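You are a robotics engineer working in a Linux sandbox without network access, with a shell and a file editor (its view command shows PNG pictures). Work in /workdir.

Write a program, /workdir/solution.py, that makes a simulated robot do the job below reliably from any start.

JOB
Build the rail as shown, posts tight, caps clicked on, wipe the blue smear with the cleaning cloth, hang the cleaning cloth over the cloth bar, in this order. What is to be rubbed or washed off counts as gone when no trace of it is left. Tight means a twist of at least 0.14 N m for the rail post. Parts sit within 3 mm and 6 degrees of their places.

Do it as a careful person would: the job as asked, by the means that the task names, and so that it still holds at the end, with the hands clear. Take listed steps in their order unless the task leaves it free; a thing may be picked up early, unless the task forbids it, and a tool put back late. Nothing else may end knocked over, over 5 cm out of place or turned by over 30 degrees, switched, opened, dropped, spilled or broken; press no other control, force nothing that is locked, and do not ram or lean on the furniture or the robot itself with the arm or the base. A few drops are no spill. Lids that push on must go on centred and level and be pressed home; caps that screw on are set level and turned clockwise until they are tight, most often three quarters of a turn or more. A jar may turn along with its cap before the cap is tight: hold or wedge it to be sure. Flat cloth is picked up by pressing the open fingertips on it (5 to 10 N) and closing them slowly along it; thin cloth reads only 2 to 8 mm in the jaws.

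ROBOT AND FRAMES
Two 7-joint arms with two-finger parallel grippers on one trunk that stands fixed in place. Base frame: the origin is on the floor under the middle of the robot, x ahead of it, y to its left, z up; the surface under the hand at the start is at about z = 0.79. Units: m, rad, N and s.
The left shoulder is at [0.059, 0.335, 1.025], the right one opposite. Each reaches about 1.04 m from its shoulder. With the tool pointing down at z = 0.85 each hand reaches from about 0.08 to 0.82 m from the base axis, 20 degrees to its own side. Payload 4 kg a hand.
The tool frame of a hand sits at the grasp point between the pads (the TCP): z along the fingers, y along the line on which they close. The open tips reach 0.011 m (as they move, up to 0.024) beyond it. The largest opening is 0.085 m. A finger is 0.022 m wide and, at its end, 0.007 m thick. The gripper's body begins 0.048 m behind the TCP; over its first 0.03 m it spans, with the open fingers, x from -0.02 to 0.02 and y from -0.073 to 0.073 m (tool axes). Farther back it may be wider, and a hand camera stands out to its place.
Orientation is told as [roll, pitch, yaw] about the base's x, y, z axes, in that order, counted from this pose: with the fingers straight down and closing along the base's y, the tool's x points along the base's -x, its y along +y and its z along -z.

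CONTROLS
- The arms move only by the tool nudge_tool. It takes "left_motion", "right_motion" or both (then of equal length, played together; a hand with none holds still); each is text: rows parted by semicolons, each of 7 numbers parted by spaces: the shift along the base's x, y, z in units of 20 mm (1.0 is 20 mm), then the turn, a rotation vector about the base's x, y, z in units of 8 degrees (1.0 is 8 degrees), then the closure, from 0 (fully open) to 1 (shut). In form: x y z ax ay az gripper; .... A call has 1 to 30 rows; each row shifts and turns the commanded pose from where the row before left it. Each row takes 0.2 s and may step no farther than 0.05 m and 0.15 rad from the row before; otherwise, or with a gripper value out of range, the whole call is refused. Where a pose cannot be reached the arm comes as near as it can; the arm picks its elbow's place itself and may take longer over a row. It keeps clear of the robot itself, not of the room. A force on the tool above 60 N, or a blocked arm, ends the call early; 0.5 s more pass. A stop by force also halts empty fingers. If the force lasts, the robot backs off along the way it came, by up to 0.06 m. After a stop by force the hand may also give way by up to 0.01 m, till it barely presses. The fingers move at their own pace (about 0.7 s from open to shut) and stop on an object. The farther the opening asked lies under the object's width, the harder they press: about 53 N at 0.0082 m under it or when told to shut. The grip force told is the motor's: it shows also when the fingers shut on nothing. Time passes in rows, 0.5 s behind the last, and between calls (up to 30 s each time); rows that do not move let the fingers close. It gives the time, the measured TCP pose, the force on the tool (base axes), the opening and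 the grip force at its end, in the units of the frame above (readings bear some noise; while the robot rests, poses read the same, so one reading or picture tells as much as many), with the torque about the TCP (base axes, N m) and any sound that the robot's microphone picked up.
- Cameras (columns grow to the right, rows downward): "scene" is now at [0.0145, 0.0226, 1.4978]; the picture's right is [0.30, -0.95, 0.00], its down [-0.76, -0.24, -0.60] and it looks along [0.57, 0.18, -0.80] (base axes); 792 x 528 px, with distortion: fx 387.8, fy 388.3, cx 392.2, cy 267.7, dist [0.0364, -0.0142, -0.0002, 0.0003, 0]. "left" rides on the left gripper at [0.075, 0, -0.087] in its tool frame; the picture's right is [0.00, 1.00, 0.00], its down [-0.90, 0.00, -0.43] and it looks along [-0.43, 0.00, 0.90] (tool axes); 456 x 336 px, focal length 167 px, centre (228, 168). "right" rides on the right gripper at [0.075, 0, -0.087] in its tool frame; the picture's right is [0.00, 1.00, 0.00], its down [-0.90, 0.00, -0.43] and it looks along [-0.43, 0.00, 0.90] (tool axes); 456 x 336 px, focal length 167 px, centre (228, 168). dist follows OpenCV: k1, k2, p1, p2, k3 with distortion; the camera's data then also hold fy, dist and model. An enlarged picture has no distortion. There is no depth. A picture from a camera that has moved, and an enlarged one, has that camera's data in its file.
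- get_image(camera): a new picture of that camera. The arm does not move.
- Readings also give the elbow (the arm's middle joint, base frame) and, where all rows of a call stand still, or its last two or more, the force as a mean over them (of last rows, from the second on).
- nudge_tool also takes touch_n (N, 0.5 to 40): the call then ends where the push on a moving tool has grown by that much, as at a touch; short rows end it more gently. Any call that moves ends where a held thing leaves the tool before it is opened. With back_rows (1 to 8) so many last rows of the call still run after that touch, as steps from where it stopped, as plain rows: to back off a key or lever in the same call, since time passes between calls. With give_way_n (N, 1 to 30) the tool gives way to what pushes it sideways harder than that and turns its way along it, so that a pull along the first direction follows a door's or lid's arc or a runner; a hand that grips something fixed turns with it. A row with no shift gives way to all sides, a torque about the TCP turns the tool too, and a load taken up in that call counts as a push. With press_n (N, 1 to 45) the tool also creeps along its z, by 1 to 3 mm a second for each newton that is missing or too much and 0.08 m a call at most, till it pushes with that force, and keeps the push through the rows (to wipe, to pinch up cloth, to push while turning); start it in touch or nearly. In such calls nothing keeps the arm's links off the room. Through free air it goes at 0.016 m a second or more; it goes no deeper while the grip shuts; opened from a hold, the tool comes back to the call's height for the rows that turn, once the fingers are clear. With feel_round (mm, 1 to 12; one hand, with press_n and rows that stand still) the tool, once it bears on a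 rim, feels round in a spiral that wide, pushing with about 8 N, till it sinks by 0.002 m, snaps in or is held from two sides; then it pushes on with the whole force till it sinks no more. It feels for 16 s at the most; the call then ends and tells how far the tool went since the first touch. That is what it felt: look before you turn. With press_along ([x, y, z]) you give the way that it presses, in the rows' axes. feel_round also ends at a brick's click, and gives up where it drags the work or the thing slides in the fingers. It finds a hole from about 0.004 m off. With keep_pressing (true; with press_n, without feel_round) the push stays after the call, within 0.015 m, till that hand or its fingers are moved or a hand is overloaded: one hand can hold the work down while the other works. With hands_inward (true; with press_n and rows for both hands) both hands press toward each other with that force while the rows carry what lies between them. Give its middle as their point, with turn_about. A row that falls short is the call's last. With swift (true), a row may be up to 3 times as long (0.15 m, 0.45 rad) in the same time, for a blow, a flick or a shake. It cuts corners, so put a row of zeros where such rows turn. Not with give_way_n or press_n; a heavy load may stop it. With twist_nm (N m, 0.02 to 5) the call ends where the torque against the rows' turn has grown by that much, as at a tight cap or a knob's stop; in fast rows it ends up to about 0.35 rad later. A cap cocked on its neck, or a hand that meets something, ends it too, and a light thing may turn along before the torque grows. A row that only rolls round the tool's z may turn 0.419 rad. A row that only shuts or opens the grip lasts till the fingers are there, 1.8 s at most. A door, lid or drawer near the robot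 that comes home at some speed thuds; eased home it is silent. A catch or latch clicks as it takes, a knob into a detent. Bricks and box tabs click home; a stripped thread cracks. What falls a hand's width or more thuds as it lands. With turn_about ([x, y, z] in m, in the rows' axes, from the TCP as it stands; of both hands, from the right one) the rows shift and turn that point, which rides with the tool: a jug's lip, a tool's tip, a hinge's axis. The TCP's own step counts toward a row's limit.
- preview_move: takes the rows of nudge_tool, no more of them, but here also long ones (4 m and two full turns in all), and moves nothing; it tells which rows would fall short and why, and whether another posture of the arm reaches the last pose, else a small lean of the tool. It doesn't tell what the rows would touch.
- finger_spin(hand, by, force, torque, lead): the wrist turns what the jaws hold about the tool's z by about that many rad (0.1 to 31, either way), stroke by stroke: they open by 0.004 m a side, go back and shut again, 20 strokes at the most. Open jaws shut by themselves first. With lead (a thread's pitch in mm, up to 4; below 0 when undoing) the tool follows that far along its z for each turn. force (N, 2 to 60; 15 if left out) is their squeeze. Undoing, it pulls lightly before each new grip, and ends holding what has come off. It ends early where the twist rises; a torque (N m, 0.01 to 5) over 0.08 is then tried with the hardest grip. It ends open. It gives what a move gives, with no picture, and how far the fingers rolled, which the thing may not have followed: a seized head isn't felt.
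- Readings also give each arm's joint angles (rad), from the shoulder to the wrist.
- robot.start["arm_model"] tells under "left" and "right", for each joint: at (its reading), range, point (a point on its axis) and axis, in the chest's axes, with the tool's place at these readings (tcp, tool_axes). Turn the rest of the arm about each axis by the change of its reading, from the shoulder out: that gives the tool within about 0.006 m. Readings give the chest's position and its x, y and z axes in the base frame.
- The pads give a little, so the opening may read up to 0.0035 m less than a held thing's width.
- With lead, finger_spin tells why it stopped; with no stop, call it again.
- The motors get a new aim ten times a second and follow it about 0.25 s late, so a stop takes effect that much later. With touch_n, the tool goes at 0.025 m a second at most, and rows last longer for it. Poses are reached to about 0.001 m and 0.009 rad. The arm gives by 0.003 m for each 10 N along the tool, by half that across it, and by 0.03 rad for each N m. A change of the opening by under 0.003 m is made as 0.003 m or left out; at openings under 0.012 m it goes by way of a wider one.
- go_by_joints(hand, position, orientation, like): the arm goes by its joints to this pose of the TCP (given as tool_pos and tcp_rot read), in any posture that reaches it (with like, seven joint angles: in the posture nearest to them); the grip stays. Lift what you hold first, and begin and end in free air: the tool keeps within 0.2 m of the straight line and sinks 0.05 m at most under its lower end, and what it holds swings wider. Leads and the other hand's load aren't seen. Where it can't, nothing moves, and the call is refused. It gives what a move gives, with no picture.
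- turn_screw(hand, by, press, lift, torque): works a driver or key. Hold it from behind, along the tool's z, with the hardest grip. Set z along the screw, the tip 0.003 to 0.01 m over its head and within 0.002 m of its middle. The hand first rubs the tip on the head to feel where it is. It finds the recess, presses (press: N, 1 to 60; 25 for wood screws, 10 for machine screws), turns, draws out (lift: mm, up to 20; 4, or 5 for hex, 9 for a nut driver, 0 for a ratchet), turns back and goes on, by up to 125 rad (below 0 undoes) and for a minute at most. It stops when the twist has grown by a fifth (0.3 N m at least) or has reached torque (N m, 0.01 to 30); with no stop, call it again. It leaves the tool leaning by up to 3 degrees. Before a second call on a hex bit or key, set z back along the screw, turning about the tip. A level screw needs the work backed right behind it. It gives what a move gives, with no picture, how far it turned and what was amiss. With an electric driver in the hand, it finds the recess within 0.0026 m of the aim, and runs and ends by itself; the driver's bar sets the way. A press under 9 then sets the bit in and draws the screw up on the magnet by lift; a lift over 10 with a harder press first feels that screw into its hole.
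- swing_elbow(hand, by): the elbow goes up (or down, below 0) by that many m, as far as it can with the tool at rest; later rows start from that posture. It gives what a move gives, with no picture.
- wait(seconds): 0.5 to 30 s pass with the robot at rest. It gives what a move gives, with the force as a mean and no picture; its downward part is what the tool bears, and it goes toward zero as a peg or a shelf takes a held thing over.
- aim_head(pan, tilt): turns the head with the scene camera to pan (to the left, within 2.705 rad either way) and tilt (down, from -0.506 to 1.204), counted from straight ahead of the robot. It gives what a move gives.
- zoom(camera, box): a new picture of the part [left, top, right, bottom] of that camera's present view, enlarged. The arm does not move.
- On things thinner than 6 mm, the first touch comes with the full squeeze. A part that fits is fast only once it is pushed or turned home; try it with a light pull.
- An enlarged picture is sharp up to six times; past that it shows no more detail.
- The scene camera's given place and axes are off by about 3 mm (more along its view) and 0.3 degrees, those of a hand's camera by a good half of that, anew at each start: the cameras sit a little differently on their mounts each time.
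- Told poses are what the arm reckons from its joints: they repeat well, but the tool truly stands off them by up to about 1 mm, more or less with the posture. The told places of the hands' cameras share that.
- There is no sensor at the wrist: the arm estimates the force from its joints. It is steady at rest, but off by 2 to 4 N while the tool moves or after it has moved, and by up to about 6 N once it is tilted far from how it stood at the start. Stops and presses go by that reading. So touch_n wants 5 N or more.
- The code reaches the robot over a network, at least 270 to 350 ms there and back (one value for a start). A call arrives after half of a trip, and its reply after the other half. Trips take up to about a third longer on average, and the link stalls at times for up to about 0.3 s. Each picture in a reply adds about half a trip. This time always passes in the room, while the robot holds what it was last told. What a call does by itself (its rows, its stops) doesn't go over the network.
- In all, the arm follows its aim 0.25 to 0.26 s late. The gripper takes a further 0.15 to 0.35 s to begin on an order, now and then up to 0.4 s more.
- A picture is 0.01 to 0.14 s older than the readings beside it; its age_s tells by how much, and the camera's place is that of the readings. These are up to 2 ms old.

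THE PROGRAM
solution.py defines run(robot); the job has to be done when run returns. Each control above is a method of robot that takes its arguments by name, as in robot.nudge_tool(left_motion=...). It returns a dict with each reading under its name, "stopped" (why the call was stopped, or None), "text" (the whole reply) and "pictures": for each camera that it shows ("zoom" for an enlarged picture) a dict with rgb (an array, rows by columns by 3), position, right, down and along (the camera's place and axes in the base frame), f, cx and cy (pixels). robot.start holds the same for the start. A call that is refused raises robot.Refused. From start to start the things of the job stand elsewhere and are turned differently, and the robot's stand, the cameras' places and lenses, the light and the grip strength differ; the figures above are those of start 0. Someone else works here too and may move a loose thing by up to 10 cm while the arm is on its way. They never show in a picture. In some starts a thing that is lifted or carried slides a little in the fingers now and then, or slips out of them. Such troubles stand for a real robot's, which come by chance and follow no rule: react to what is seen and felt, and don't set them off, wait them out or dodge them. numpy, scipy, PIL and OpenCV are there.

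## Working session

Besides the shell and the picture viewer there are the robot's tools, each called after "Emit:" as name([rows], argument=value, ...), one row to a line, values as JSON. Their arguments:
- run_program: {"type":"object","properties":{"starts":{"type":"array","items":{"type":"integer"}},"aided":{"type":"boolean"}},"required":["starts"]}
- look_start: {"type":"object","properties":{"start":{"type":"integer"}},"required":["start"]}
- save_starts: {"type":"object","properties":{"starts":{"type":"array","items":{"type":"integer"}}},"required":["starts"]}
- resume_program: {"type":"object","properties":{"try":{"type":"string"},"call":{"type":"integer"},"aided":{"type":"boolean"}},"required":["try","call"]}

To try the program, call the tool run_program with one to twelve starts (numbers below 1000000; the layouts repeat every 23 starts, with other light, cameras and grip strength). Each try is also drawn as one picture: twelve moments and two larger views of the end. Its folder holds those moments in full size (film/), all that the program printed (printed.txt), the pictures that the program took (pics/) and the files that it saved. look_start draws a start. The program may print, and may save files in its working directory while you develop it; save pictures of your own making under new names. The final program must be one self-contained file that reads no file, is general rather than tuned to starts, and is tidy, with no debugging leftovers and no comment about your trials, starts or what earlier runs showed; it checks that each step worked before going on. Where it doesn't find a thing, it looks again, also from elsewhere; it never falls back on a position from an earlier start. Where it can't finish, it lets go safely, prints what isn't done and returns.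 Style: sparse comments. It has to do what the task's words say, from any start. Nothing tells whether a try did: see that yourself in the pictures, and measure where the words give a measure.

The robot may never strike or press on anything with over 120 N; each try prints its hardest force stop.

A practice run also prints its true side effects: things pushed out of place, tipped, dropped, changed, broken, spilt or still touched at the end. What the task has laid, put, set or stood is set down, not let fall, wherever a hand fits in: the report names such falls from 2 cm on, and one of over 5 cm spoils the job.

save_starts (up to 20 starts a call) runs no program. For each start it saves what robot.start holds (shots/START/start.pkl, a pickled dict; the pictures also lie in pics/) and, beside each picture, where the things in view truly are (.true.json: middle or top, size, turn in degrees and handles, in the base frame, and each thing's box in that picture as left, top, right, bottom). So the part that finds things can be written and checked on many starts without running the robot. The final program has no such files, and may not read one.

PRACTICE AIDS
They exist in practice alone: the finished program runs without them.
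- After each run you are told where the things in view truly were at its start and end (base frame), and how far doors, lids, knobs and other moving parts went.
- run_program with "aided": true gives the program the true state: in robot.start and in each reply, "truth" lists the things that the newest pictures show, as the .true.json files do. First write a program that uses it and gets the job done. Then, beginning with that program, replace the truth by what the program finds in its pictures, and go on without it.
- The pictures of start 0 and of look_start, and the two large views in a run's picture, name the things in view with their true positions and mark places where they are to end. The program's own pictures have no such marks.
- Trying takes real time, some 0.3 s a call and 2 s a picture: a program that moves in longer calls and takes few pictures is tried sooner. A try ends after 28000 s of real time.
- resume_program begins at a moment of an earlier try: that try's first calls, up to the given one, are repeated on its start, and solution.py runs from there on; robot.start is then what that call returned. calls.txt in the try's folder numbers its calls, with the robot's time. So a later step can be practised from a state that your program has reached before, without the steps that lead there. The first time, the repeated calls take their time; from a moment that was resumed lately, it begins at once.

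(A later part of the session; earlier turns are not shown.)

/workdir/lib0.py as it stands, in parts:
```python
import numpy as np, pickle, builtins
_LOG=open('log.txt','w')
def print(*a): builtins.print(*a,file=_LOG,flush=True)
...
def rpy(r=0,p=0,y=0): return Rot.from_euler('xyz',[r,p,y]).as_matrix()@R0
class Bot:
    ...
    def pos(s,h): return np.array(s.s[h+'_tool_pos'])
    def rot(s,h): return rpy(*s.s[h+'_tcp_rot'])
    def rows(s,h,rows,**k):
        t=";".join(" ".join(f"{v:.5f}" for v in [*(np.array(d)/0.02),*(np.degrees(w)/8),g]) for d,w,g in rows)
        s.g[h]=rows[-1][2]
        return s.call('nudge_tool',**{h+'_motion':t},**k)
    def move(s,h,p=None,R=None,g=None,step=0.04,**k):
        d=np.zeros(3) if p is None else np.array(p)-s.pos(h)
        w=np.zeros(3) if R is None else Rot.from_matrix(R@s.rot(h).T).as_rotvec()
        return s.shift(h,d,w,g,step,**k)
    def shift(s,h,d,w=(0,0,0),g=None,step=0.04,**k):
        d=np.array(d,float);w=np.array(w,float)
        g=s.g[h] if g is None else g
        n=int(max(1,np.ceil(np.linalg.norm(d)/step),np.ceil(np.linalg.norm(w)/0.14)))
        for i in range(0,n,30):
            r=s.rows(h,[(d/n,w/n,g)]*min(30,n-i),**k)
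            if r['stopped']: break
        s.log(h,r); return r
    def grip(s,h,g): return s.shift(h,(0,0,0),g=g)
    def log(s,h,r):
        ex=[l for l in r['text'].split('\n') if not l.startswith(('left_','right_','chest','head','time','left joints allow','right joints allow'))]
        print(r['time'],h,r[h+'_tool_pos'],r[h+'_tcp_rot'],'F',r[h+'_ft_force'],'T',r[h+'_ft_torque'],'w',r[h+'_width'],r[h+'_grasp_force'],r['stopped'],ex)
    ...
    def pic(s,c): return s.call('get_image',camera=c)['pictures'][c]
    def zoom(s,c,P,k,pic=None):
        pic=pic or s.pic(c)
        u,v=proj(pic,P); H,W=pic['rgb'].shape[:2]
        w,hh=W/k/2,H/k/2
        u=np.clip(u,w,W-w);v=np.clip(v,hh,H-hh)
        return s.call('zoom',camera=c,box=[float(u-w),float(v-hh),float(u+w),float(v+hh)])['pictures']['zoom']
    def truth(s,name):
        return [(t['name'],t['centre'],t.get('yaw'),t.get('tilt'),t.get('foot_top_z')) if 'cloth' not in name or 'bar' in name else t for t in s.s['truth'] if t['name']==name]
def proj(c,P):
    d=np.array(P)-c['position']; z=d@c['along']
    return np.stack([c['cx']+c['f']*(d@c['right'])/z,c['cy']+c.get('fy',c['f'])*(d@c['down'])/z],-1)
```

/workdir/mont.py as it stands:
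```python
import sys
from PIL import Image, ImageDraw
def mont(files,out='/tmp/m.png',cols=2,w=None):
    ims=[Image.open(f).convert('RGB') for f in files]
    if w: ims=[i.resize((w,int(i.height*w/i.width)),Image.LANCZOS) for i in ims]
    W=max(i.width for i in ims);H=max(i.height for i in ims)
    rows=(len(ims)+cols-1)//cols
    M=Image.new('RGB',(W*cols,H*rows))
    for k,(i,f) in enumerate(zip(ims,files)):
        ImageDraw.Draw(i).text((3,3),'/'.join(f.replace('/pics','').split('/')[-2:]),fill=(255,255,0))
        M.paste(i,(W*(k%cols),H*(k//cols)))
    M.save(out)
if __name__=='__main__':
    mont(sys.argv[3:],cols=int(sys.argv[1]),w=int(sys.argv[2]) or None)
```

```bash
cd /workdir; ./lg; d=$(ls -d runs/* | tail -1); ls $d; python3 mont.py 4 400 $(ls $d/pics/*.png | tail -n 19 | sed -n '1p;3p;6p;7p;13p;14p;15p;16p;17p;18p;19p')
```

```text
198.4 left [0.4329 0.064 1.0572] [-0.011 -0.012 0.958] F [0.0 0.2 -1.2] T [-0.01 0.01 -0.03] w 0.0507 0.0 
203.8 left [0.508 0.2898 1.0553] [-0.002 0.599 3.138] F [-1.3 -0.7 -2.2] T [0.19 -0.49 -0.11] w 0.0507 0.0 
   q [-0.325 -0.007 -0.459 2.019 0.143 0.538 -0.232]
205.3 left [0.5077 0.2899 0.9643] [-0.002 0.602 -3.136] F [-1.4 0.9 -1.7] T [-0.06 -0.24 -0.19] w 0.0507 0.0 
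207.3 left [0.5079 0.29 0.9652] [-0.003 0.602 -3.138] F [-1.3 1.3 -1.5] T [-0.09 -0.21 -0.22] w 0.0247 44.5 
209.7 left [0.5081 0.2901 1.0154] [-0.004 0.604 -3.138] F [-2.0 0.1 -2.9] T [0.03 -0.46 -0.32] w 0.0247 44.5 
211.5 left [0.5075 0.29 1.2051] [-0.002 0.602 -3.138] F [-0.3 -0.8 -0.3] T [0.22 0.0 -0.06] w 0.0247 44.6 
214.6 left [0.4577 -0.1217 1.199] [0.005 0.6 2.141] F [-2.5 1.8 -0.5] T [-0.24 -0.17 0.13] w 0.0247 44.8 
216.4 left [0.4563 -0.1203 1.0305] [-0.005 0.606 2.143] F [-2.7 0.7 -1.5] T [-0.13 -0.2 0.06] w 0.0247 44.7 
218.9 left [0.4814 -0.3058 1.0206] [0.004 0.59 2.138] F [-2.1 -0.1 -1.5] T [-0.19 -0.11 0.07] w 0.0247 44.6 
[0.75 0.792 -0.527 1.012 0.51 0.843 -0.255]
220.1 left [0.4805 -0.3045 0.9943] [0.0 0.6 2.145] F [-0.8 -0.2 -1.9] T [-0.13 0.0 0.05] w 0.0247 44.7 
[(rail post [0.481 -0.305 0.929] -147.0 0 [0.828 1.031]) (rail post [0.433 0.064 0.906] -178.0 0 [0.804 1.007])]
224.9 left [0.4803 -0.3051 0.9762] [-0.003 0.604 2.143] F [-0.4 -0.2 -1.3] T [-0.1 -0.07 -0.02] w 0.0247 45.2 stopped in row 14 (left hand): the force on the tool changed by as much as was asked; the commanded pose now lies on the rows line as far along as the
[(rail post [0.481 -0.305 0.911] -147.0 0 [0.809 1.012]) (rail post [0.433 0.064 0.906] -178.0 0 [0.804 1.007])]
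227.2 left [0.4803 -0.3051 0.9762] [-0.002 0.602 2.144] F [-0.2 -0.4 -1.7] T [-0.08 0.0 -0.01] w 0.0512 0.1 
[(rail post [0.481 -0.305 0.911] -147.0 0 [0.809 1.012]) (rail post [0.433 0.064 0.906] -178.0 0 [0.804 1.007])]
229.8 left [0.4567 -0.2672 1.0407] [-0.003 0.602 2.144] F [-1.2 2.0 0.3] T [-0.35 -0.06 0.02] w 0.0512 0.0 
233.8 left [0.3786 0.3604 1.0811] [0.004 0.009 1.575] F [-0.7 0.7 -1.0] T [0.09 -0.03 0.12] w 0.0512 0.2 
241.7 right [0.481 -0.3053 1.0696] [-0.002 0.0 3.14] F [1.1 -3.4 0.6] T [0.55 0.26 0.05] w 0.0853 0.1 
   q [0.033 0.269 -0.028 1.466 0.005 1.407 -0.063]
[(rail post [0.481 -0.305 0.911] -147.0 0 [0.809 1.012]) (rail post [0.433 0.064 0.906] -178.0 0 [0.804 1.007])]
244.3 right [0.4805 -0.3053 0.9805] [-0.002 0.0 3.14] F [1.7 -2.5 1.6] T [0.47 0.19 0.02] w 0.0512 0.1 
311.5 right [0.4798 -0.305 0.9788] [0.01 0.007 -0.518] F [1.1 -0.9 0.9] T [0.18 0.28 0.06] w 0.0377 0.1 None [fingers rolled: 16.232 strokes: 6]
[(rail post [0.481 -0.305 0.907] 3.0 0 [0.806 1.009]) (rail post [0.433 0.064 0.906] -178.0 0 [0.804 1.007])] [(rail foot [0.457 -0.121 0.804] 97.0 0 [0.79 0.818])]
367.6 right [0.4804 -0.3057 0.978] [0.0 -0.014 0.995] F [0.3 -1.3 -0.5] T [0.39 0.13 0.16] w 0.0377 0.0 the twist at the wrist rose to the torque asked for [fingers rolled: 8.5 strokes: 5 stopped: the twist at the wrist rose to the torque asked for]
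[(rail post [0.481 -0.305 0.906] -146.0 0 [0.804 1.007]) (rail post [0.433 0.064 0.906] -178.0 0 [0.804 1.007])] [(rail foot [0.457 -0.121 0.804] 97.0 0 [0.79 0.818])]
369.5 right [0.4804 -0.3057 1.0779] [-0.002 -0.014 0.995] F [0.9 -1.1 0.3] T [0.32 0.12 0.04] w 0.0515 0.1 
377.4 right [0.3501 -0.5002 1.1002] [0.0 0.002 -3.14] F [-0.2 -1.3 1.2] T [0.37 0.15 0.06] w 0.0515 0.0 
   q [-0.4 0.052 0.145 1.632 -0.007 1.457 0.545]
380.6 left [0.3807 0.3606 0.9005] [0.004 0.002 1.572] F [-0.5 0.3 0.0] T [0.06 0.0 -0.09] w 0.0385 0.0 
382.5 left [0.3801 0.3592 0.825] [0.0 -0.001 1.573] F [0.5 1.5 -0.4] T [-0.12 0.06 0.08] w 0.0385 0.0 
384.2 left [0.38 0.3592 0.8253] [-0.002 -0.006 1.571] F [0.4 0.8 -0.5] T [0.06 0.16 0.15] w 0.0117 44.8 
[(cloth bar [0.38 0.36 0.814] -90.0 0 [0.808 0.82])]
386.2 left [0.3796 0.3593 0.9602] [-0.004 -0.006 1.573] F [-1.5 -0.1 -0.9] T [0.09 -0.23 -0.06] w 0.0 32.9 stopped in row 4 (left hand): the held thing left the tool; the commanded pose is now the measured one [stopped in row 4 (left hand): the held thing left
[(cloth bar [0.379 0.361 0.814] -90.0 4 [0.807 0.821])]
390.2 left [0.4574 -0.1209 1.0544] [0.004 -0.005 1.7] F [-1.4 0.2 -1.7] T [0.02 -0.12 0.02] w 0.0 33.2 
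392.0 left [0.4571 -0.1206 1.0307] [-0.006 0.009 1.698] F [0.3 0.3 -1.2] T [-0.09 0.19 -0.11] w 0.0 33.2 
[(cloth bar [0.379 0.361 0.814] -90.0 4 [0.807 0.821])]
399.6 left [0.4569 -0.1207 0.9962] [-0.006 0.007 1.698] F [-1.1 -1.1 -0.7] T [0.18 -0.15 0.18] w 0.0 33.4 
[(cloth bar [0.379 0.361 0.814] -90.0 4 [0.807 0.821])]
calls.txt
film
film.png
log.txt
pics
printed.txt
solution.py
```

View /tmp/m.png

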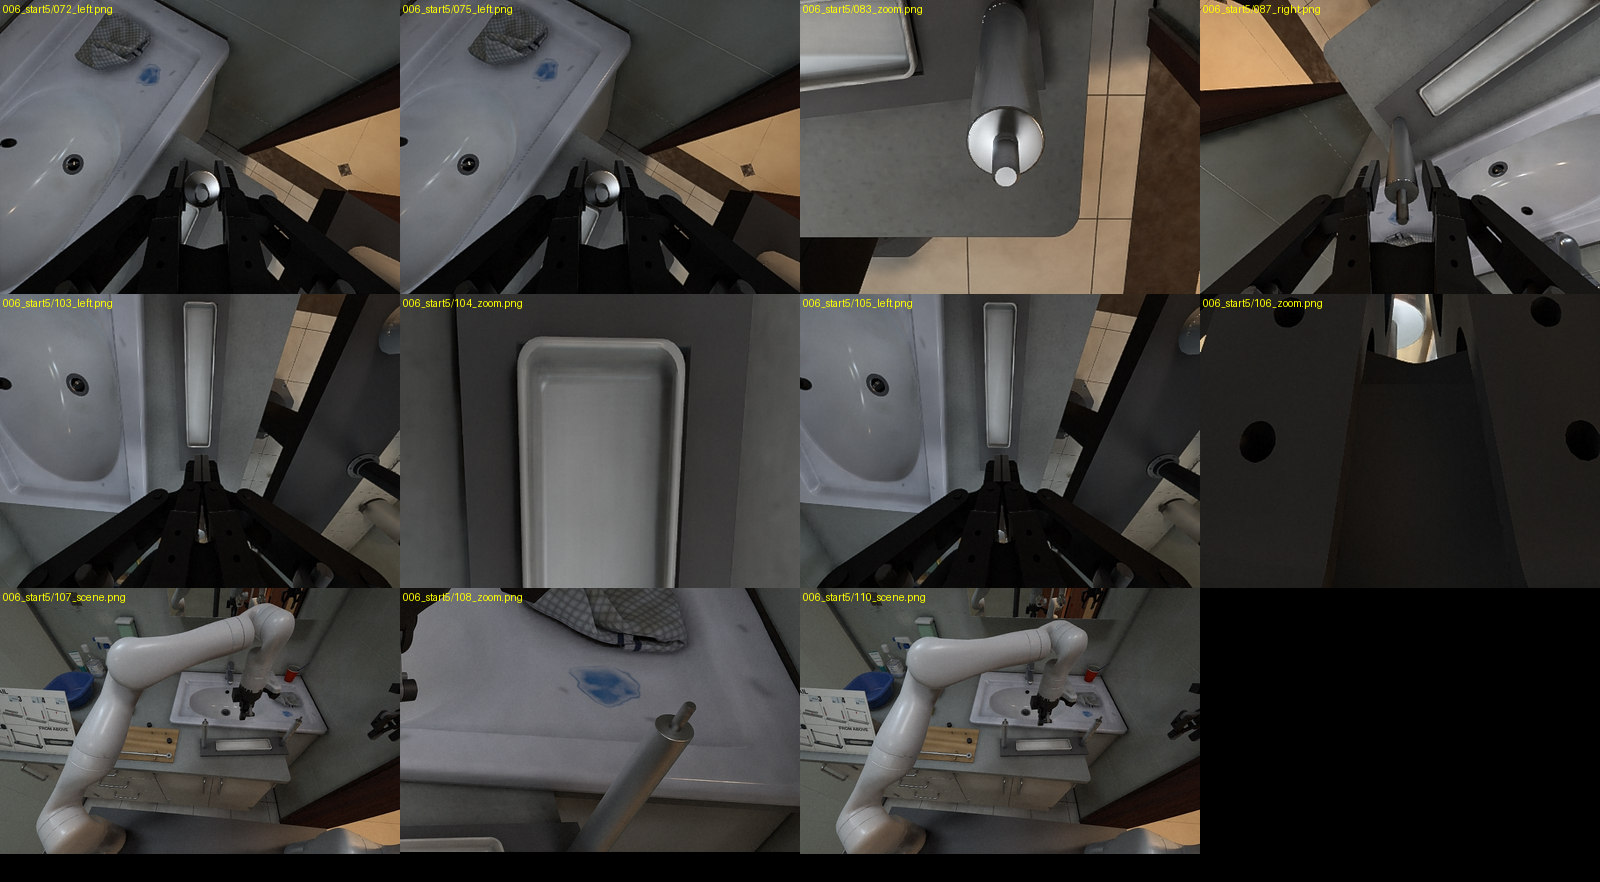

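```bash
cd /workdir; tail -16 runs/006_start5/calls.txt | head -6
cat > exp.py <<'E'
def run(robot):
    b=Bot(robot); L='left'; R='right'
    def lean(az,t): return Rot.from_euler('z',az).as_matrix()@Rot.from_euler('y',-t).as_matrix()@rpy(0,0,np.pi)
    b.pic('scene'); P=np.array([t[1] for t in b.truth('rail post')]); P=P[np.argsort(P[:,1])]; m=P.mean(0); fy=np.arctan2(*(P[1]-P[0])[1::-1])
    b.move(L,[0.379,0.361,0.9],rpy(0,0,np.pi/2),g=0.55); b.pic(L); t=b.truth('cloth bar')[0]; print(t); c=t[1]
    b.move(L,[c[0],c[1],0.825],rpy(0,0,np.pi/2))
    b.grip(L,1); b.pic(L); print(b.truth('cloth bar'))
    b.shift(L,[0,0,0.23]); b.pic(L); print(b.truth('cloth bar'))
    if b.s['left_width']<0.005: return
    b.move(L,[m[0],m[1],1.055],rpy(0,0,fy))
    b.move(L,[m[0],m[1],1.03],rpy(0,0,fy)); b.pic(L); print(b.truth('cloth bar'))
    b.zoom('scene',[P[0,0],P[0,1],1.0],6);b.zoom('scene',[P[1,0],P[1,1],1.0],6)
    b.shift(L,[0,0,-0.035],step=0.002,touch_n=6); b.zoom('scene',[P[0,0],P[0,1],1.0],6);b.zoom('scene',[P[1,0],P[1,1],1.0],6);print(b.truth('cloth bar'))
E
cat lib0.py exp.py > solution.py
```

```text
77 381.0 s get_image
78 382.5 s nudge_tool
79 384.2 s nudge_tool
80 384.5 s get_image
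81 386.2 s nudge_tool
82 386.6 s get_image
```

Emit:
resume_program(try="006_start5", call=82, aided=true)

```text
start 5: the program ran to its end; ended at 410 s after 20 calls; force stops 0; side effects: cr bar is still touched; picture: runs/007_start5/film.png
truly, at the start (base frame, m): rail foot middle [0.457, -0.122, 0.804], turned 97.0 degrees; cloth bar middle [0.38, 0.36, 0.814], turned -90.0 degrees; drip tray middle [0.444, 0.36, 0.807], turned -90.0 degrees; rail post middle [0.508, 0.29, 0.899], turned -90.0 degrees; end cap middle [0.562, 0.321, 0.798], turned -141.0 degrees; rail post middle [0.508, 0.22, 0.899], turned -90.0 degrees; end cap middle [0.465, 0.192, 0.806], turned 167.0 degrees; cleaning cloth middle [0.814, -0.451, 0.808], its own corners [[0.847, -0.463, 0.801], [0.834, -0.487, 0.812], [0.771, -0.475, 0.81], [0.764, -0.462, 0.798]], 15% lying open; blue smear middle [0.705, -0.435, 0.794], turned -90.0 degrees; parts board middle [0.45, 0.36, 0.801], turned -90.0 degrees
truly, at the end (base frame, m): rail foot middle [0.455, -0.117, 0.804], turned 97.0 degrees; cloth bar middle [0.455, -0.118, 0.99], turned -83.0 degrees; drip tray middle [0.456, -0.117, 0.807], turned -83.0 degrees; rail post middle [0.478, -0.302, 0.906], turned -146.0 degrees; end cap middle [0.562, 0.321, 0.798], turned -141.0 degrees; rail post middle [0.433, 0.067, 0.906], turned -179.0 degrees; end cap middle [0.465, 0.192, 0.806], turned 167.0 degrees; cleaning cloth middle [0.814, -0.451, 0.808], its own corners [[0.847, -0.463, 0.801], [0.834, -0.487, 0.812], [0.771, -0.475, 0.81], [0.764, -0.462, 0.798]], 15% lying open; blue smear middle [0.705, -0.435, 0.794], turned -90.0 degrees
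truly, parts that move: top drawer slides from 0 (shut) to 420 (open) mm: 0 at the start, 0 to 0 on the way, 0 at the end; middle drawer slides from 0 (shut) to 420 (open) mm: 0 at the start, 0 to 0 on the way, 0 at the end
```

```bash
cd /workdir; ./lg; d=$(ls -d runs/* | tail -1); tail -2 $d/calls.txt; python3 mont.py 4 400 $(ls $d/pics/*zoom.png | tail -n 4) $(ls $d/pics/*left.png | tail -n 4)
```

```text
389.3 left [0.3787 0.36 0.8999] [-0.004 0.0 1.573] F [0.2 0.3 -1.7] T [0.03 0.09 0.0] w 0.038 0.0 
(cloth bar [0.379 0.36 0.814] -89.0 0 [0.808 0.82])
391.2 left [0.3781 0.3608 0.8245] [0.005 0.002 1.574] F [-0.4 0.0 -0.4] T [0.03 -0.07 0.04] w 0.038 0.0 
392.9 left [0.3783 0.3612 0.825] [0.003 0.0 1.567] F [0.2 0.9 -0.2] T [-0.16 0.01 -0.04] w 0.0117 44.9 
[(cloth bar [0.378 0.36 0.814] -90.0 0 [0.808 0.82])]
395.5 left [0.3793 0.3607 1.0544] [0.003 0.0 1.566] F [-1.5 -0.4 -2.8] T [0.05 0.01 -0.13] w 0.0117 44.7 
[(cloth bar [0.379 0.36 1.044] -90.0 0 [1.038 1.05])]
399.5 left [0.4559 -0.1181 1.0536] [0.002 -0.004 1.698] F [-0.9 -0.3 -4.0] T [0.08 0.0 0.11] w 0.0117 44.5 
400.6 left [0.4549 -0.1167 1.0313] [0.0 0.003 1.688] F [-2.3 -0.8 -1.7] T [0.26 -0.31 -0.07] w 0.0117 44.6 
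[(cloth bar [0.455 -0.118 1.02] -83.0 1 [1.013 1.026])]
408.0 left [0.455 -0.1163 1.0015] [0.002 0.0 1.688] F [-0.5 0.8 -0.6] T [0.16 -0.05 0.14] w 0.0117 45.1 stopped in row 18 (left hand): the force on the tool changed by as much as was asked; the commanded pose now lies on the rows line as far along as the tool 
[(cloth bar [0.455 -0.118 0.99] -83.0 0 [0.984 0.996])]
101 409.5 s get_image
102 410.0 s zoom
```

View /tmp/m.png

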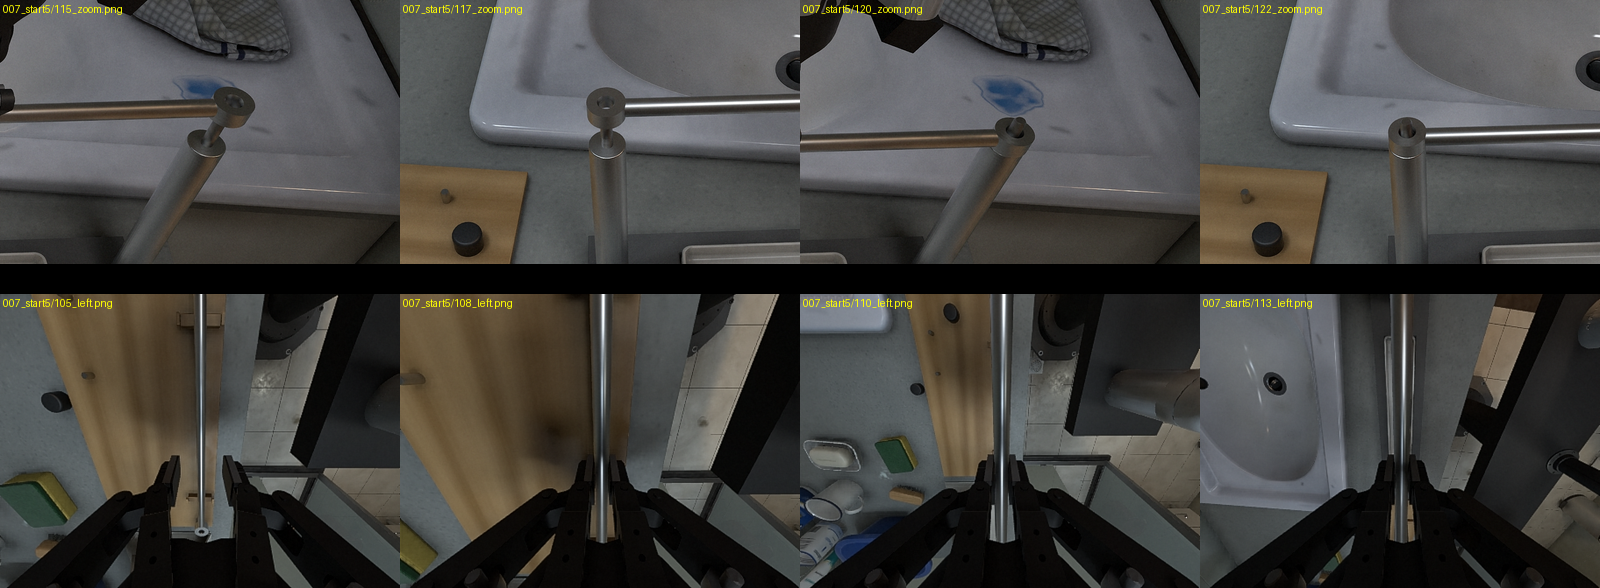

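```bash
cd /workdir; cat > exp.py <<'E'
def run(robot):
    b=Bot(robot); L='left'; R='right'
    def lean(az,t): return Rot.from_euler('z',az).as_matrix()@Rot.from_euler('y',-t).as_matrix()@rpy(0,0,np.pi)
    b.grip(L,0.5); b.shift(L,[0,0,0.08])
    b.pic('scene'); P=np.array([t[1] for t in b.truth('rail post')]); P=P[np.argsort(P[:,1])]
    for c,p,A,B,dz in (([0.465,0.192,0.798],P[1],lean(0,0),lean(0,0),0.027),([0.562,0.321,0.79],P[0],lean(0,0.5),lean(-0.9,0.5),0.028)):
        c=np.array(c); off=np.array([0,0,dz])-0.017*np.array([*A[:2,2],0]); offB=B@A.T@off
        b.move(L,[*(c+off)[:2],1.08],A,g=0.45)
        b.move(L,c+off+[0,0,0.06],A); b.zoom(L,c,5)
        b.move(L,c+off,A,step=0.02); b.grip(L,1); b.zoom(L,c,3); print(b.truth('end cap'))
        r=b.move(L,[*(c+off)[:2],1.06],A)
        if r['stopped']: return
        t=np.array([p[0],p[1],1.007])+offB
        b.move(L,[t[0],t[1],1.06],B)
        b.move(L,t+[0,0,0.005],B); b.pic(L); print(b.truth('end cap'))
        b.shift(L,[0,0,-0.02],step=0.001,touch_n=6); b.zoom('scene',[p[0],p[1],1.0],6); print(b.truth('end cap'))
        for i in range(8):
            r=b.shift(L,[0,0,-0.002],step=0.001)
            if r['left_ft_force'][2]>40: break
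        b.zoom('scene',[p[0],p[1],1.0],6); print(b.truth('end cap'))
        b.shift(L,[0,0,0.006],step=0.002)
        b.grip(L,0.45); b.shift(L,[0,0,0.06]); b.zoom('scene',[p[0],p[1],1.0],6); print(b.truth('end cap'),b.truth('rail foot'))
    b.move(L,[0.35,0.45,1.1],lean(0,0))
    b.move(R,[0.66,-0.45,1.0],lean(0,0)); b.zoom(R,[0.78,-0.45,0.8],1.5); b.zoom('scene',[0.78,-0.45,0.8],4)
E
cat lib0.py exp.py > solution.py
```

```text
(no output)
```

Emit:
resume_program(try="007_start5", call=102, aided=true)

```text
start 5: the program ran to its end; ended at 507 s after 69 calls; force stops 0; side effects: none; picture: runs/008_start5/film.png
truly, at the start (base frame, m): rail foot middle [0.457, -0.122, 0.804], turned 97.0 degrees; cloth bar middle [0.38, 0.36, 0.814], turned -90.0 degrees; drip tray middle [0.444, 0.36, 0.807], turned -90.0 degrees; rail post middle [0.508, 0.29, 0.899], turned -90.0 degrees; end cap middle [0.562, 0.321, 0.798], turned -141.0 degrees; rail post middle [0.508, 0.22, 0.899], turned -90.0 degrees; end cap middle [0.465, 0.192, 0.806], turned 167.0 degrees; cleaning cloth middle [0.814, -0.451, 0.808], its own corners [[0.847, -0.463, 0.801], [0.834, -0.487, 0.812], [0.771, -0.475, 0.81], [0.764, -0.462, 0.798]], 15% lying open; blue smear middle [0.705, -0.435, 0.794], turned -90.0 degrees; parts board middle [0.45, 0.36, 0.801], turned -90.0 degrees
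truly, at the end (base frame, m): rail foot middle [0.455, -0.117, 0.804], turned 97.0 degrees; cloth bar middle [0.455, -0.118, 0.99], turned -83.0 degrees; drip tray middle [0.456, -0.117, 0.807], turned -83.0 degrees; rail post middle [0.478, -0.302, 0.906], turned -146.0 degrees; end cap middle [0.478, -0.301, 1.006], turned 169.0 degrees; rail post middle [0.433, 0.067, 0.906], turned -179.0 degrees; end cap middle [0.433, 0.067, 1.005], turned 167.0 degrees; cleaning cloth middle [0.814, -0.451, 0.808], its own corners [[0.847, -0.463, 0.801], [0.834, -0.487, 0.812], [0.771, -0.475, 0.81], [0.764, -0.462, 0.798]], 15% lying open; blue smear middle [0.705, -0.435, 0.794], turned -90.0 degrees; parts board middle [0.45, 0.36, 0.801], turned -90.0 degrees; toothbrush middle [0.982, -0.526, 0.891], turned 56.0 degrees; paper cup middle [0.997, -0.504, 0.858], turned -90.0 degrees; sponge middle [0.65, 0.485, 0.806]; leaflet middle [0.452, 0.801, 0.923], turned -90.0 degrees
truly, parts that move: top drawer slides from 0 (shut) to 420 (open) mm: 0 at the start, 0 to 0 on the way, 0 at the end; middle drawer slides from 0 (shut) to 420 (open) mm: 0 at the start, 0 to 0 on the way, 0 at the end; left cupboard door turns from 0 (shut) to 100 (open) degrees: 0 at the start, 0 to 0 on the way, 0 at the end
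```

```bash
cd /workdir; ./lg | sed -E 's/ T \[[^]]*\]//' | cut -c1-200; d=$(ls -d runs/* | tail -1); tail -1 $d/calls.txt; python3 mont.py 4 400 $(ls $d/pics/*zoom.png | tail -n 12)
```

```text
411.9 left [0.4549 -0.1163 1.0012] [0.001 0.0 1.688] F [-0.7 0.6 -1.3] w 0.0424 0.0 
413.1 left [0.4557 -0.1168 1.0809] [0.0 0.005 1.69] F [0.7 -1.3 -1.2] w 0.0424 0.1 
417.4 left [0.4638 0.1913 1.08] [0.002 0.002 3.14] F [1.0 -0.2 0.0] w 0.0463 0.1 
419.9 left [0.4649 0.1923 0.8854] [0.0 -0.005 3.14] F [-1.0 -0.3 -1.2] w 0.0463 0.2 
422.6 left [0.4641 0.192 0.824] [-0.002 0.0 -3.135] F [-0.9 0.2 -0.9] w 0.0463 0.0 
424.8 left [0.4645 0.192 0.8247] [0.0 0.002 -3.135] F [-0.9 0.2 -1.0] w 0.0247 44.9 
[(end cap [0.562 0.321 0.798] -141.0 0 [0.79 0.807]) (end cap [0.465 0.192 0.806] 167.0 0 [0.798 0.815])]
427.9 left [0.4651 0.1918 1.0602] [0.002 0.0 3.14] F [-0.6 0.2 -2.4] w 0.0247 44.8 
429.6 left [0.4335 0.0673 1.0598] [-0.003 0.0 3.142] F [-1.9 0.2 -0.6] w 0.0247 44.9 
430.7 left [0.433 0.0672 1.0391] [-0.005 0.0 3.14] F [-1.4 0.7 -2.1] w 0.0247 44.6 
[(end cap [0.562 0.321 0.798] -141.0 0 [0.79 0.807]) (end cap [0.433 0.067 1.021] 166.0 0 [1.012 1.03])]
435.7 left [0.4329 0.0674 1.0245] [-0.005 0.0 3.14] F [-0.7 0.7 -0.3] w 0.0247 44.4 stopped in row 18 (left hand): the force on the tool changed by as much as was asked; the commanded pose now lies on
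[(end cap [0.562 0.321 0.798] -141.0 0 [0.79 0.807]) (end cap [0.433 0.067 1.006] 166.0 0 [0.998 1.015])]
438.0 left [0.4329 0.0673 1.0244] [-0.003 0.002 3.14] F [-1.0 1.1 2.8] w 0.0247 45.2 
439.3 left [0.4329 0.0673 1.0243] [-0.003 0.003 3.14] F [-1.7 1.8 6.5] w 0.0247 44.9 
440.5 left [0.4329 0.0672 1.0243] [-0.003 0.003 3.14] F [-1.8 2.3 10.1] w 0.0247 44.5 
441.8 left [0.4329 0.0672 1.0241] [-0.003 0.005 3.14] F [-2.7 2.9 13.6] w 0.0247 44.5 
443.0 left [0.4324 0.0672 1.0231] [-0.003 0.003 3.14] F [-4.6 3.5 15.8] w 0.0247 44.9 None [heard: snap]
444.3 left [0.4324 0.0672 1.0231] [-0.002 0.005 3.14] F [-5.2 3.5 19.0] w 0.0247 44.7 
445.6 left [0.4323 0.0672 1.0231] [-0.002 0.007 3.14] F [-5.7 4.2 22.9] w 0.0247 45.4 
446.9 left [0.4323 0.0672 1.023] [0.0 0.011 3.14] F [-6.5 4.7 26.4] w 0.0247 45.3 
[(end cap [0.562 0.321 0.798] -141.0 0 [0.79 0.807]) (end cap [0.433 0.067 1.005] 167.0 0 [0.996 1.013])]
449.3 left [0.4324 0.0672 1.023] [-0.005 0.007 3.138] F [-4.4 2.8 15.6] w 0.0247 44.7 
451.4 left [0.4323 0.0672 1.0231] [-0.007 0.005 3.136] F [-0.8 0.2 -1.0] w 0.0463 0.0 
453.4 left [0.4336 0.0674 1.0732] [-0.005 -0.002 3.136] F [0.1 -0.4 -1.3] w 0.0463 0.0 
[(end cap [0.562 0.321 0.798] -141.0 0 [0.79 0.807]) (end cap [0.433 0.067 1.005] 166.0 0 [0.996 1.013])] [(rail foot [0.455 -0.117 0.804] 97.0 0 [0.79 0.818])]
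457.6 left [0.5534 0.3195 1.081] [0.0 0.503 -3.14] F [-1.2 -0.1 -2.6] w 0.0463 0.2 
460.4 left [0.5538 0.3217 0.8776] [0.002 0.499 -3.14] F [-3.1 0.8 -1.8] w 0.0463 0.0 
462.9 left [0.5539 0.3212 0.8183] [0.003 0.499 -3.138] F [-1.2 -0.9 -0.8] w 0.0463 0.0 
464.5 left [0.5539 0.3213 0.8188] [0.002 0.501 -3.138] F [-1.2 -0.8 -0.7] w 0.0247 45.0 
[(end cap [0.562 0.321 0.799] -141.0 0 [0.79 0.807]) (end cap [0.433 0.067 1.005] 166.0 0 [0.996 1.013])]
467.9 left [0.5532 0.3215 1.06] [0.002 0.501 3.137] F [-1.3 -0.6 -1.6] w 0.0247 44.6 
472.1 left [0.4742 -0.2965 1.0605] [0.004 0.503 2.246] F [-1.4 -0.2 -0.4] w 0.0247 44.7 
473.4 left [0.4723 -0.2951 1.0392] [0.0 0.492 2.243] F [0.6 0.8 -0.5] w 0.0247 44.7 
[(end cap [0.477 -0.301 1.018] 171.0 2 [1.009 1.027]) (end cap [0.433 0.067 1.005] 166.0 0 [0.996 1.013])]
478.6 left [0.4726 -0.2957 1.0271] [-0.002 0.498 2.243] F [-1.2 -0.2 1.5] w 0.0247 44.8 stopped in row 19 (left hand): the force on the tool changed by as much as was asked; the commanded pose now lie
[(end cap [0.477 -0.302 1.006] 171.0 2 [0.997 1.016]) (end cap [0.433 0.067 1.005] 166.0 0 [0.996 1.013])]
480.9 left [0.4724 -0.2956 1.0269] [-0.002 0.499 2.243] F [-0.6 -0.7 4.0] w 0.0247 44.7 
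482.1 left [0.4725 -0.2957 1.0269] [-0.002 0.501 2.243] F [-0.9 -0.3 5.8] w 0.0247 45.1 
483.4 left [0.4725 -0.2958 1.0268] [-0.002 0.505 2.243] F [-1.3 0.3 7.5] w 0.0247 45.0 
484.6 left [0.4726 -0.2959 1.0267] [0.0 0.506 2.245] F [-1.8 0.3 9.1] w 0.0247 44.6 
485.9 left [0.4725 -0.2955 1.0265] [0.0 0.51 2.245] F [-2.1 -0.6 10.2] w 0.0247 44.9 
487.2 left [0.4727 -0.2957 1.0263] [0.0 0.513 2.244] F [-2.4 0.0 11.5] w 0.0247 45.3 
488.4 left [0.4727 -0.2956 1.0262] [0.0 0.515 2.244] F [-2.5 0.2 12.2] w 0.0247 44.4 
489.7 left [0.4727 -0.2956 1.0261] [0.0 0.517 2.244] F [-2.9 0.7 14.2] w 0.0247 44.3 
[(end cap [0.478 -0.302 1.006] 171.0 3 [0.996 1.015]) (end cap [0.433 0.067 1.005] 167.0 0 [0.996 1.013])]
492.3 left [0.4728 -0.2954 1.0265] [0.0 0.509 2.245] F [-2.0 -0.4 9.9] w 0.0247 44.8 
494.1 left [0.4728 -0.2953 1.0257] [0.0 0.509 2.245] F [0.5 1.1 0.2] w 0.0473 0.1 
495.4 left [0.4723 -0.2956 1.0765] [-0.004 0.492 2.243] F [-1.6 -0.1 -1.0] w 0.0473 0.1 
[(end cap [0.478 -0.301 1.006] 169.0 0 [0.998 1.015]) (end cap [0.433 0.067 1.005] 167.0 0 [0.996 1.013])] [(rail foot [0.455 -0.117 0.804] 97.0 0 [0.79 0.818])]
501.8 left [0.3512 0.4489 1.0996] [0.0 0.002 3.133] F [-1.6 -1.2 -1.3] w 0.0473 0.0 
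504.5 right [0.6611 -0.4494 1.0001] [-0.002 -0.005 3.138] F [2.0 -0.2 1.3] w 0.0515 0.0 
171 506.4 s zoom
```

View /tmp/m.png

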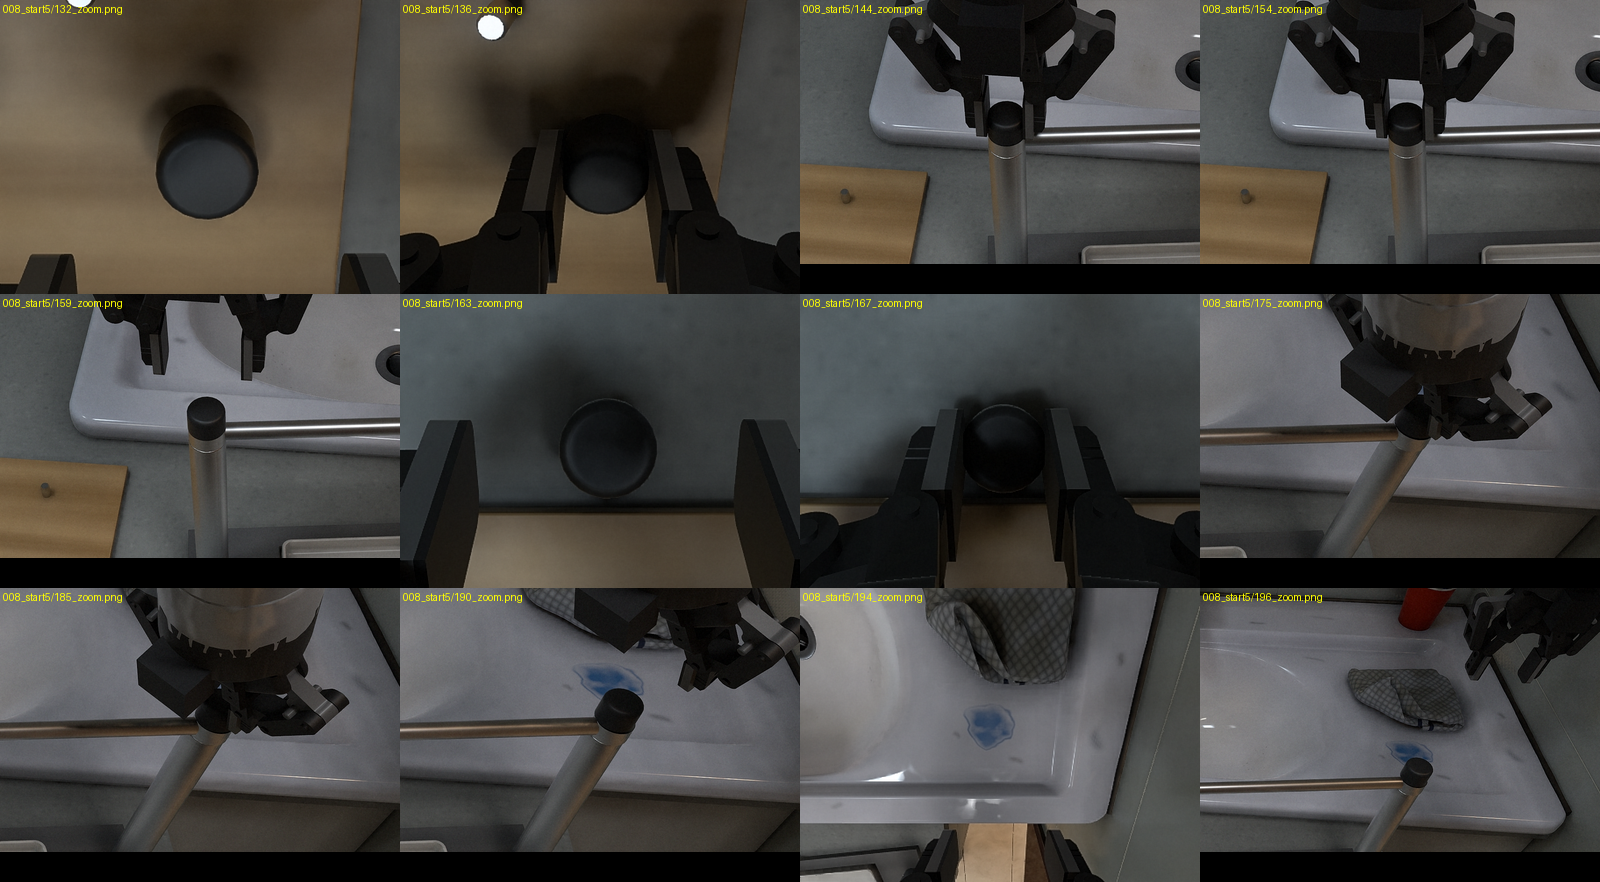

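```bash
cd /workdir; cat >> lib0.py <<'E'
def lean(az,t): return Rot.from_euler('z',az).as_matrix()@Rot.from_euler('y',-t).as_matrix()@rpy(0,0,np.pi)
L='left'; R='right'
E
cat > exp.py <<'E'
def run(robot):
    b=Bot(robot)
    c=b.pic('scene'); C=c['position']
    P=np.array([0.5,0.15,1.15]); v=P-C; v/=np.linalg.norm(v)
    z=np.array([0.3,-1,-0.3]); z-=v*(z@v); z/=np.linalg.norm(z)
    for x in (np.cross(z,v),-v):
        if x[2]<0: x=-x
        A=np.stack([x,np.cross(z,x),z],1)
        b.move(L,P+0.1*z,A,g=0); q=b.zoom('scene',P,2.5); pickle.dump((q,b.pos(L),b.rot(L)),open(f'hand{int(abs(x@v)>0.5)}.pkl','wb'))
    b.move(L,[0.35,0.45,1.1],lean(0,0))
    b.move(R,[0.66,-0.45,1.08],lean(0,0),g=1)
    b.move(R,[0.478,-0.301,1.08],lean(0,0))
    b.move(R,[0.478,-0.301,1.045],lean(0,0))
    b.shift(R,[0,0,-0.015],step=0.001,touch_n=6)
    r=b.rows(R,[((0,0,0),(0,0,0),1)]*10,press_n=40); b.log(R,r); print(r['text']); print(list(r)); b.pic('scene'); print(b.truth('end cap'))
    b.shift(R,[0,0,0.06])
    b.move(R,[0.66,-0.45,1.08],lean(0,0),g=0)
    A=lean(-0.15,0.35)
    b.move(R,[0.81,-0.45,0.93],A); b.pic(R); print(b.s['right_joint angles'])
    b.move(R,[0.81,-0.45,0.87],A)
    b.shift(R,[0,0,-0.07],step=0.004,touch_n=7); b.pic(R);b.zoom('scene',[0.78,-0.45,0.8],4)
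    r=b.rows(R,[((0,0,0),(0,0,0),g) for g in np.linspace(0.1,1,10)],press_n=6); b.log(R,r); b.pic(R);b.zoom('scene',[0.78,-0.45,0.8],4); print(b.truth('cleaning cloth'))
    b.shift(R,[-0.02,0,0.06],step=0.02);b.zoom('scene',[0.78,-0.45,0.8],4)
    b.shift(R,[-0.08,0,0.2],step=0.02);b.zoom('scene',[0.72,-0.45,0.95],3); b.pic(R); print(b.truth('cleaning cloth'))
E
cat lib0.py exp.py > solution.py
```

```text
(no output)
```

Emit:
resume_program(try="008_start5", call=171, aided=true)

```text
start 5: the program ran to its end; ended at 559 s after 34 calls; force stops 0; side effects: grey cloth is still touched; picture: runs/009_start5/film.png
truly, at the start (base frame, m): rail foot middle [0.457, -0.122, 0.804], turned 97.0 degrees; cloth bar middle [0.38, 0.36, 0.814], turned -90.0 degrees; drip tray middle [0.444, 0.36, 0.807], turned -90.0 degrees; rail post middle [0.508, 0.29, 0.899], turned -90.0 degrees; end cap middle [0.562, 0.321, 0.798], turned -141.0 degrees; rail post middle [0.508, 0.22, 0.899], turned -90.0 degrees; end cap middle [0.465, 0.192, 0.806], turned 167.0 degrees; cleaning cloth middle [0.814, -0.451, 0.808], its own corners [[0.847, -0.463, 0.801], [0.834, -0.487, 0.812], [0.771, -0.475, 0.81], [0.764, -0.462, 0.798]], 15% lying open; blue smear middle [0.705, -0.435, 0.794], turned -90.0 degrees; parts board middle [0.45, 0.36, 0.801], turned -90.0 degrees
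truly, at the end (base frame, m): rail foot middle [0.455, -0.117, 0.804], turned 97.0 degrees; cloth bar middle [0.455, -0.117, 0.99], turned -83.0 degrees; drip tray middle [0.456, -0.117, 0.807], turned -83.0 degrees; rail post middle [0.478, -0.302, 0.906], turned -146.0 degrees; end cap middle [0.53, 0.247, 0.81], turned -99.0 degrees; rail post middle [0.433, 0.067, 0.906], turned -179.0 degrees; end cap middle [0.433, 0.067, 1.005], turned 170.0 degrees; cleaning cloth middle [0.714, -0.449, 1.057], its own corners [[0.743, -0.458, 1.076], [0.735, -0.46, 1.066], [0.676, -0.459, 1.063], [0.664, -0.45, 1.068]], 8% lying open; blue smear middle [0.705, -0.435, 0.794], turned -90.0 degrees; parts board middle [0.45, 0.36, 0.801], turned -90.0 degrees; toothbrush middle [0.982, -0.526, 0.891], turned 56.0 degrees; paper cup middle [0.997, -0.504, 0.858], turned -90.0 degrees; sponge middle [0.65, 0.485, 0.806]; leaflet middle [0.452, 0.801, 0.923], turned -90.0 degrees
truly, parts that move: top drawer slides from 0 (shut) to 420 (open) mm: 0 at the start, 0 to 0 on the way, 0 at the end; left cupboard door turns from 0 (shut) to 100 (open) degrees: 0 at the start, 0 to 0 on the way, 0 at the end; middle drawer slides from 0 (shut) to 420 (open) mm: 0 at the start, 0 to 0 on the way, 0 at the end; shower door slides from 0 (shut) to 680 (open) mm: 465 at the start, 465 to 465 on the way, 465 at the end; tap lever turns from 0 (shut) to 24 (open) degrees: -0 at the start, -0 to -0 on the way, -0 at the end; tap swivel turns from -45 (shut) to 45 (open) degrees: -0 at the start, -0 to -0 on the way, -0 at the end; flip plug turns from 0 (shut) to 90 (open) degrees: 90 at the start, 90 to 90 on the way, 90 at the end
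```

```bash
cd /workdir; ./lg "" 400 | sed -E 's/ T \[[^]]*\]//' | grep -v -e ^left_ -e ^right_ -e ^chest; d=$(ls -d runs/* | tail -1); tail -1 $d/calls.txt; python3 mont.py 4 400 $(ls $d/pics/*zoom.png | tail -n 4) $(ls $d/pics/*right.png | tail -n 4)
python3 - <<'E'
import pickle,glob,cv2,numpy as np
exec(open('lib0.py').read().replace("open('log.txt'","open('/tmp/log.txt'"))
d=sorted(glob.glob('runs/*'))[-1]
ims=[]
for k in (0,1):
    q,p,A=pickle.load(open(f'{d}/hand{k}.pkl','rb'))
    zz,aa=np.meshgrid(np.arange(-0.34,0.04,0.0005),np.arange(-0.12,0.12,0.0005))
    P=p+zz[...,None]*A[:,2]+aa[...,None]*A[:,k]
    uv=proj(q,P).astype('f4'); im=cv2.remap(q['rgb'],uv[...,0],uv[...,1],cv2.INTER_LINEAR)
    im=(255*(im/255)**0.55).astype('u1')
    for i in range(0,760,40): cv2.line(im,(i,0),(i,480),(0,255,0) if i==680 else (255,200,0),1); cv2.putText(im,str(i//2-340),(i+1,12),0,0.35,(255,0,0))
    for i in range(0,480,40): cv2.line(im,(0,i),(760,i),(0,255,0) if i==240 else (255,200,0),1); cv2.putText(im,str(i//2-120),(0,i-2),0,0.35,(255,0,0))
    ims.append(im)
cv2.imwrite('/tmp/m2.png',np.hstack(ims)[...,::-1])
E
```

```text
511.0 left [0.5156 0.0512 1.1322] [1.242 0.923 3.028] F [-1.6 1.5 2.1] w 0.0853 0.1 
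515.5 left [0.5162 0.0537 1.1312] [-1.34 0.609 0.29] F [-2.7 2.6 2.4] w 0.0853 0.0 
521.4 left [0.3499 0.4501 1.1007] [-0.002 0.008 -3.135] F [0.1 -0.8 0.7] w 0.0853 0.1 
522.9 right [0.6601 -0.4498 1.0802] [0.005 0.0 -3.136] F [0.6 -1.2 0.5] w 0.0 36.2 
525.2 right [0.4769 -0.3019 1.0803] [-0.004 0.003 3.138] F [1.1 -1.6 -0.4] w 0.0 36.0 
526.2 right [0.4782 -0.301 1.0451] [0.005 -0.001 -3.138] F [1.1 -0.9 1.9] w 0.0 36.2 
530.1 right [0.4787 -0.3005 1.0309] [0.004 0.0 -3.14] F [-0.3 -0.9 2.6] w 0.0 36.2 
533.0 right [0.4788 -0.3004 1.0307] [0.007 0.014 -3.139] F [-6.8 -1.8 40.0] w 0.0 34.8 
time: 533.0
right joints allow a turn about the tools z of: [4.014 -4.189]
head pan tilt: [0.084 0.88]
[stopped text time left_tool_pos left_tcp_rot left_ft_force left_mean force left_ft_torque left_width left_grasp_force left_joint angles left_elbow right_tool_pos right_tcp_rot right_ft_force right_mean force right_ft_torque right_width right_grasp_force right_joint angles right_elbow "right joints allow a turn about the tools z of" chest position chest axes head pan tilt truth pictures]
[(end cap [0.53 0.247 0.81] -99.0 86 [0.792 0.828]) (end cap [0.433 0.067 1.005] 170.0 0 [0.996 1.013])]
534.7 right [0.4785 -0.3012 1.0698] [-0.002 -0.002 -3.142] F [0.1 0.3 0.0] w 0.0 35.7 
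536.8 right [0.6601 -0.45 1.0801] [0.0 0.002 -3.138] F [-0.1 -1.1 -1.5] w 0.0853 0.0 
539.0 right [0.8096 -0.4499 0.9304] [0.002 0.346 2.993] F [0.7 0.2 -0.3] w 0.0853 0.1 
[-0.136 0.953 0.075 0.766 -0.075 1.079 0.044]
540.8 right [0.81 -0.4502 0.8692] [0.002 0.351 2.993] F [1.2 -1.4 1.2] w 0.0853 0.0 
544.9 right [0.8118 -0.4504 0.8228] [-0.001 0.359 2.992] F [0.6 -2.6 2.6] w 0.0853 0.9 stopped in row 16 (right hand): the force on the tool changed by as much as was asked; the commanded pose now lies on the rows line as far along as the tool got ["stopped in row 16 (right hand): the force on the tool changed by as much as was asked; the commanded pose now lies on the rows line 
550.3 right [0.8107 -0.4485 0.8337] [-0.009 0.367 2.976] F [-0.1 -0.9 7.8] w 0.0195 43.7 
[{name: cleaning cloth centre: [0.818 -0.447 0.812] corners: [[0.876 -0.488 0.8] [0.872 -0.4 0.811] [0.762 -0.429 0.814] [0.786 -0.495 0.801]] top_z: 0.848 own_corners: [[0.846 -0.457 0.824] [0.838 -0.459 0.814] [0.779 -0.458 0.812] [0.767 -0.45 0.817]] lies_open: 0.09}]
553.5 right [0.7879 -0.4497 0.8861] [0.004 0.353 2.985] F [0.8 -0.8 -0.3] w 0.0195 43.4 
557.6 right [0.7081 -0.4504 1.0859] [0.004 0.353 2.983] F [0.8 -0.7 -0.6] w 0.0195 42.8 
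[{name: cleaning cloth centre: [0.714 -0.449 1.057] corners: [[0.776 -0.478 1.038] [0.769 -0.415 1.025] [0.661 -0.427 1.063] [0.669 -0.483 1.044]] top_z: 1.098 own_corners: [[0.743 -0.458 1.076] [0.735 -0.46 1.066] [0.676 -0.459 1.063] [0.664 -0.45 1.068]] lies_open: 0.08}]
205 559.1 s get_image
```

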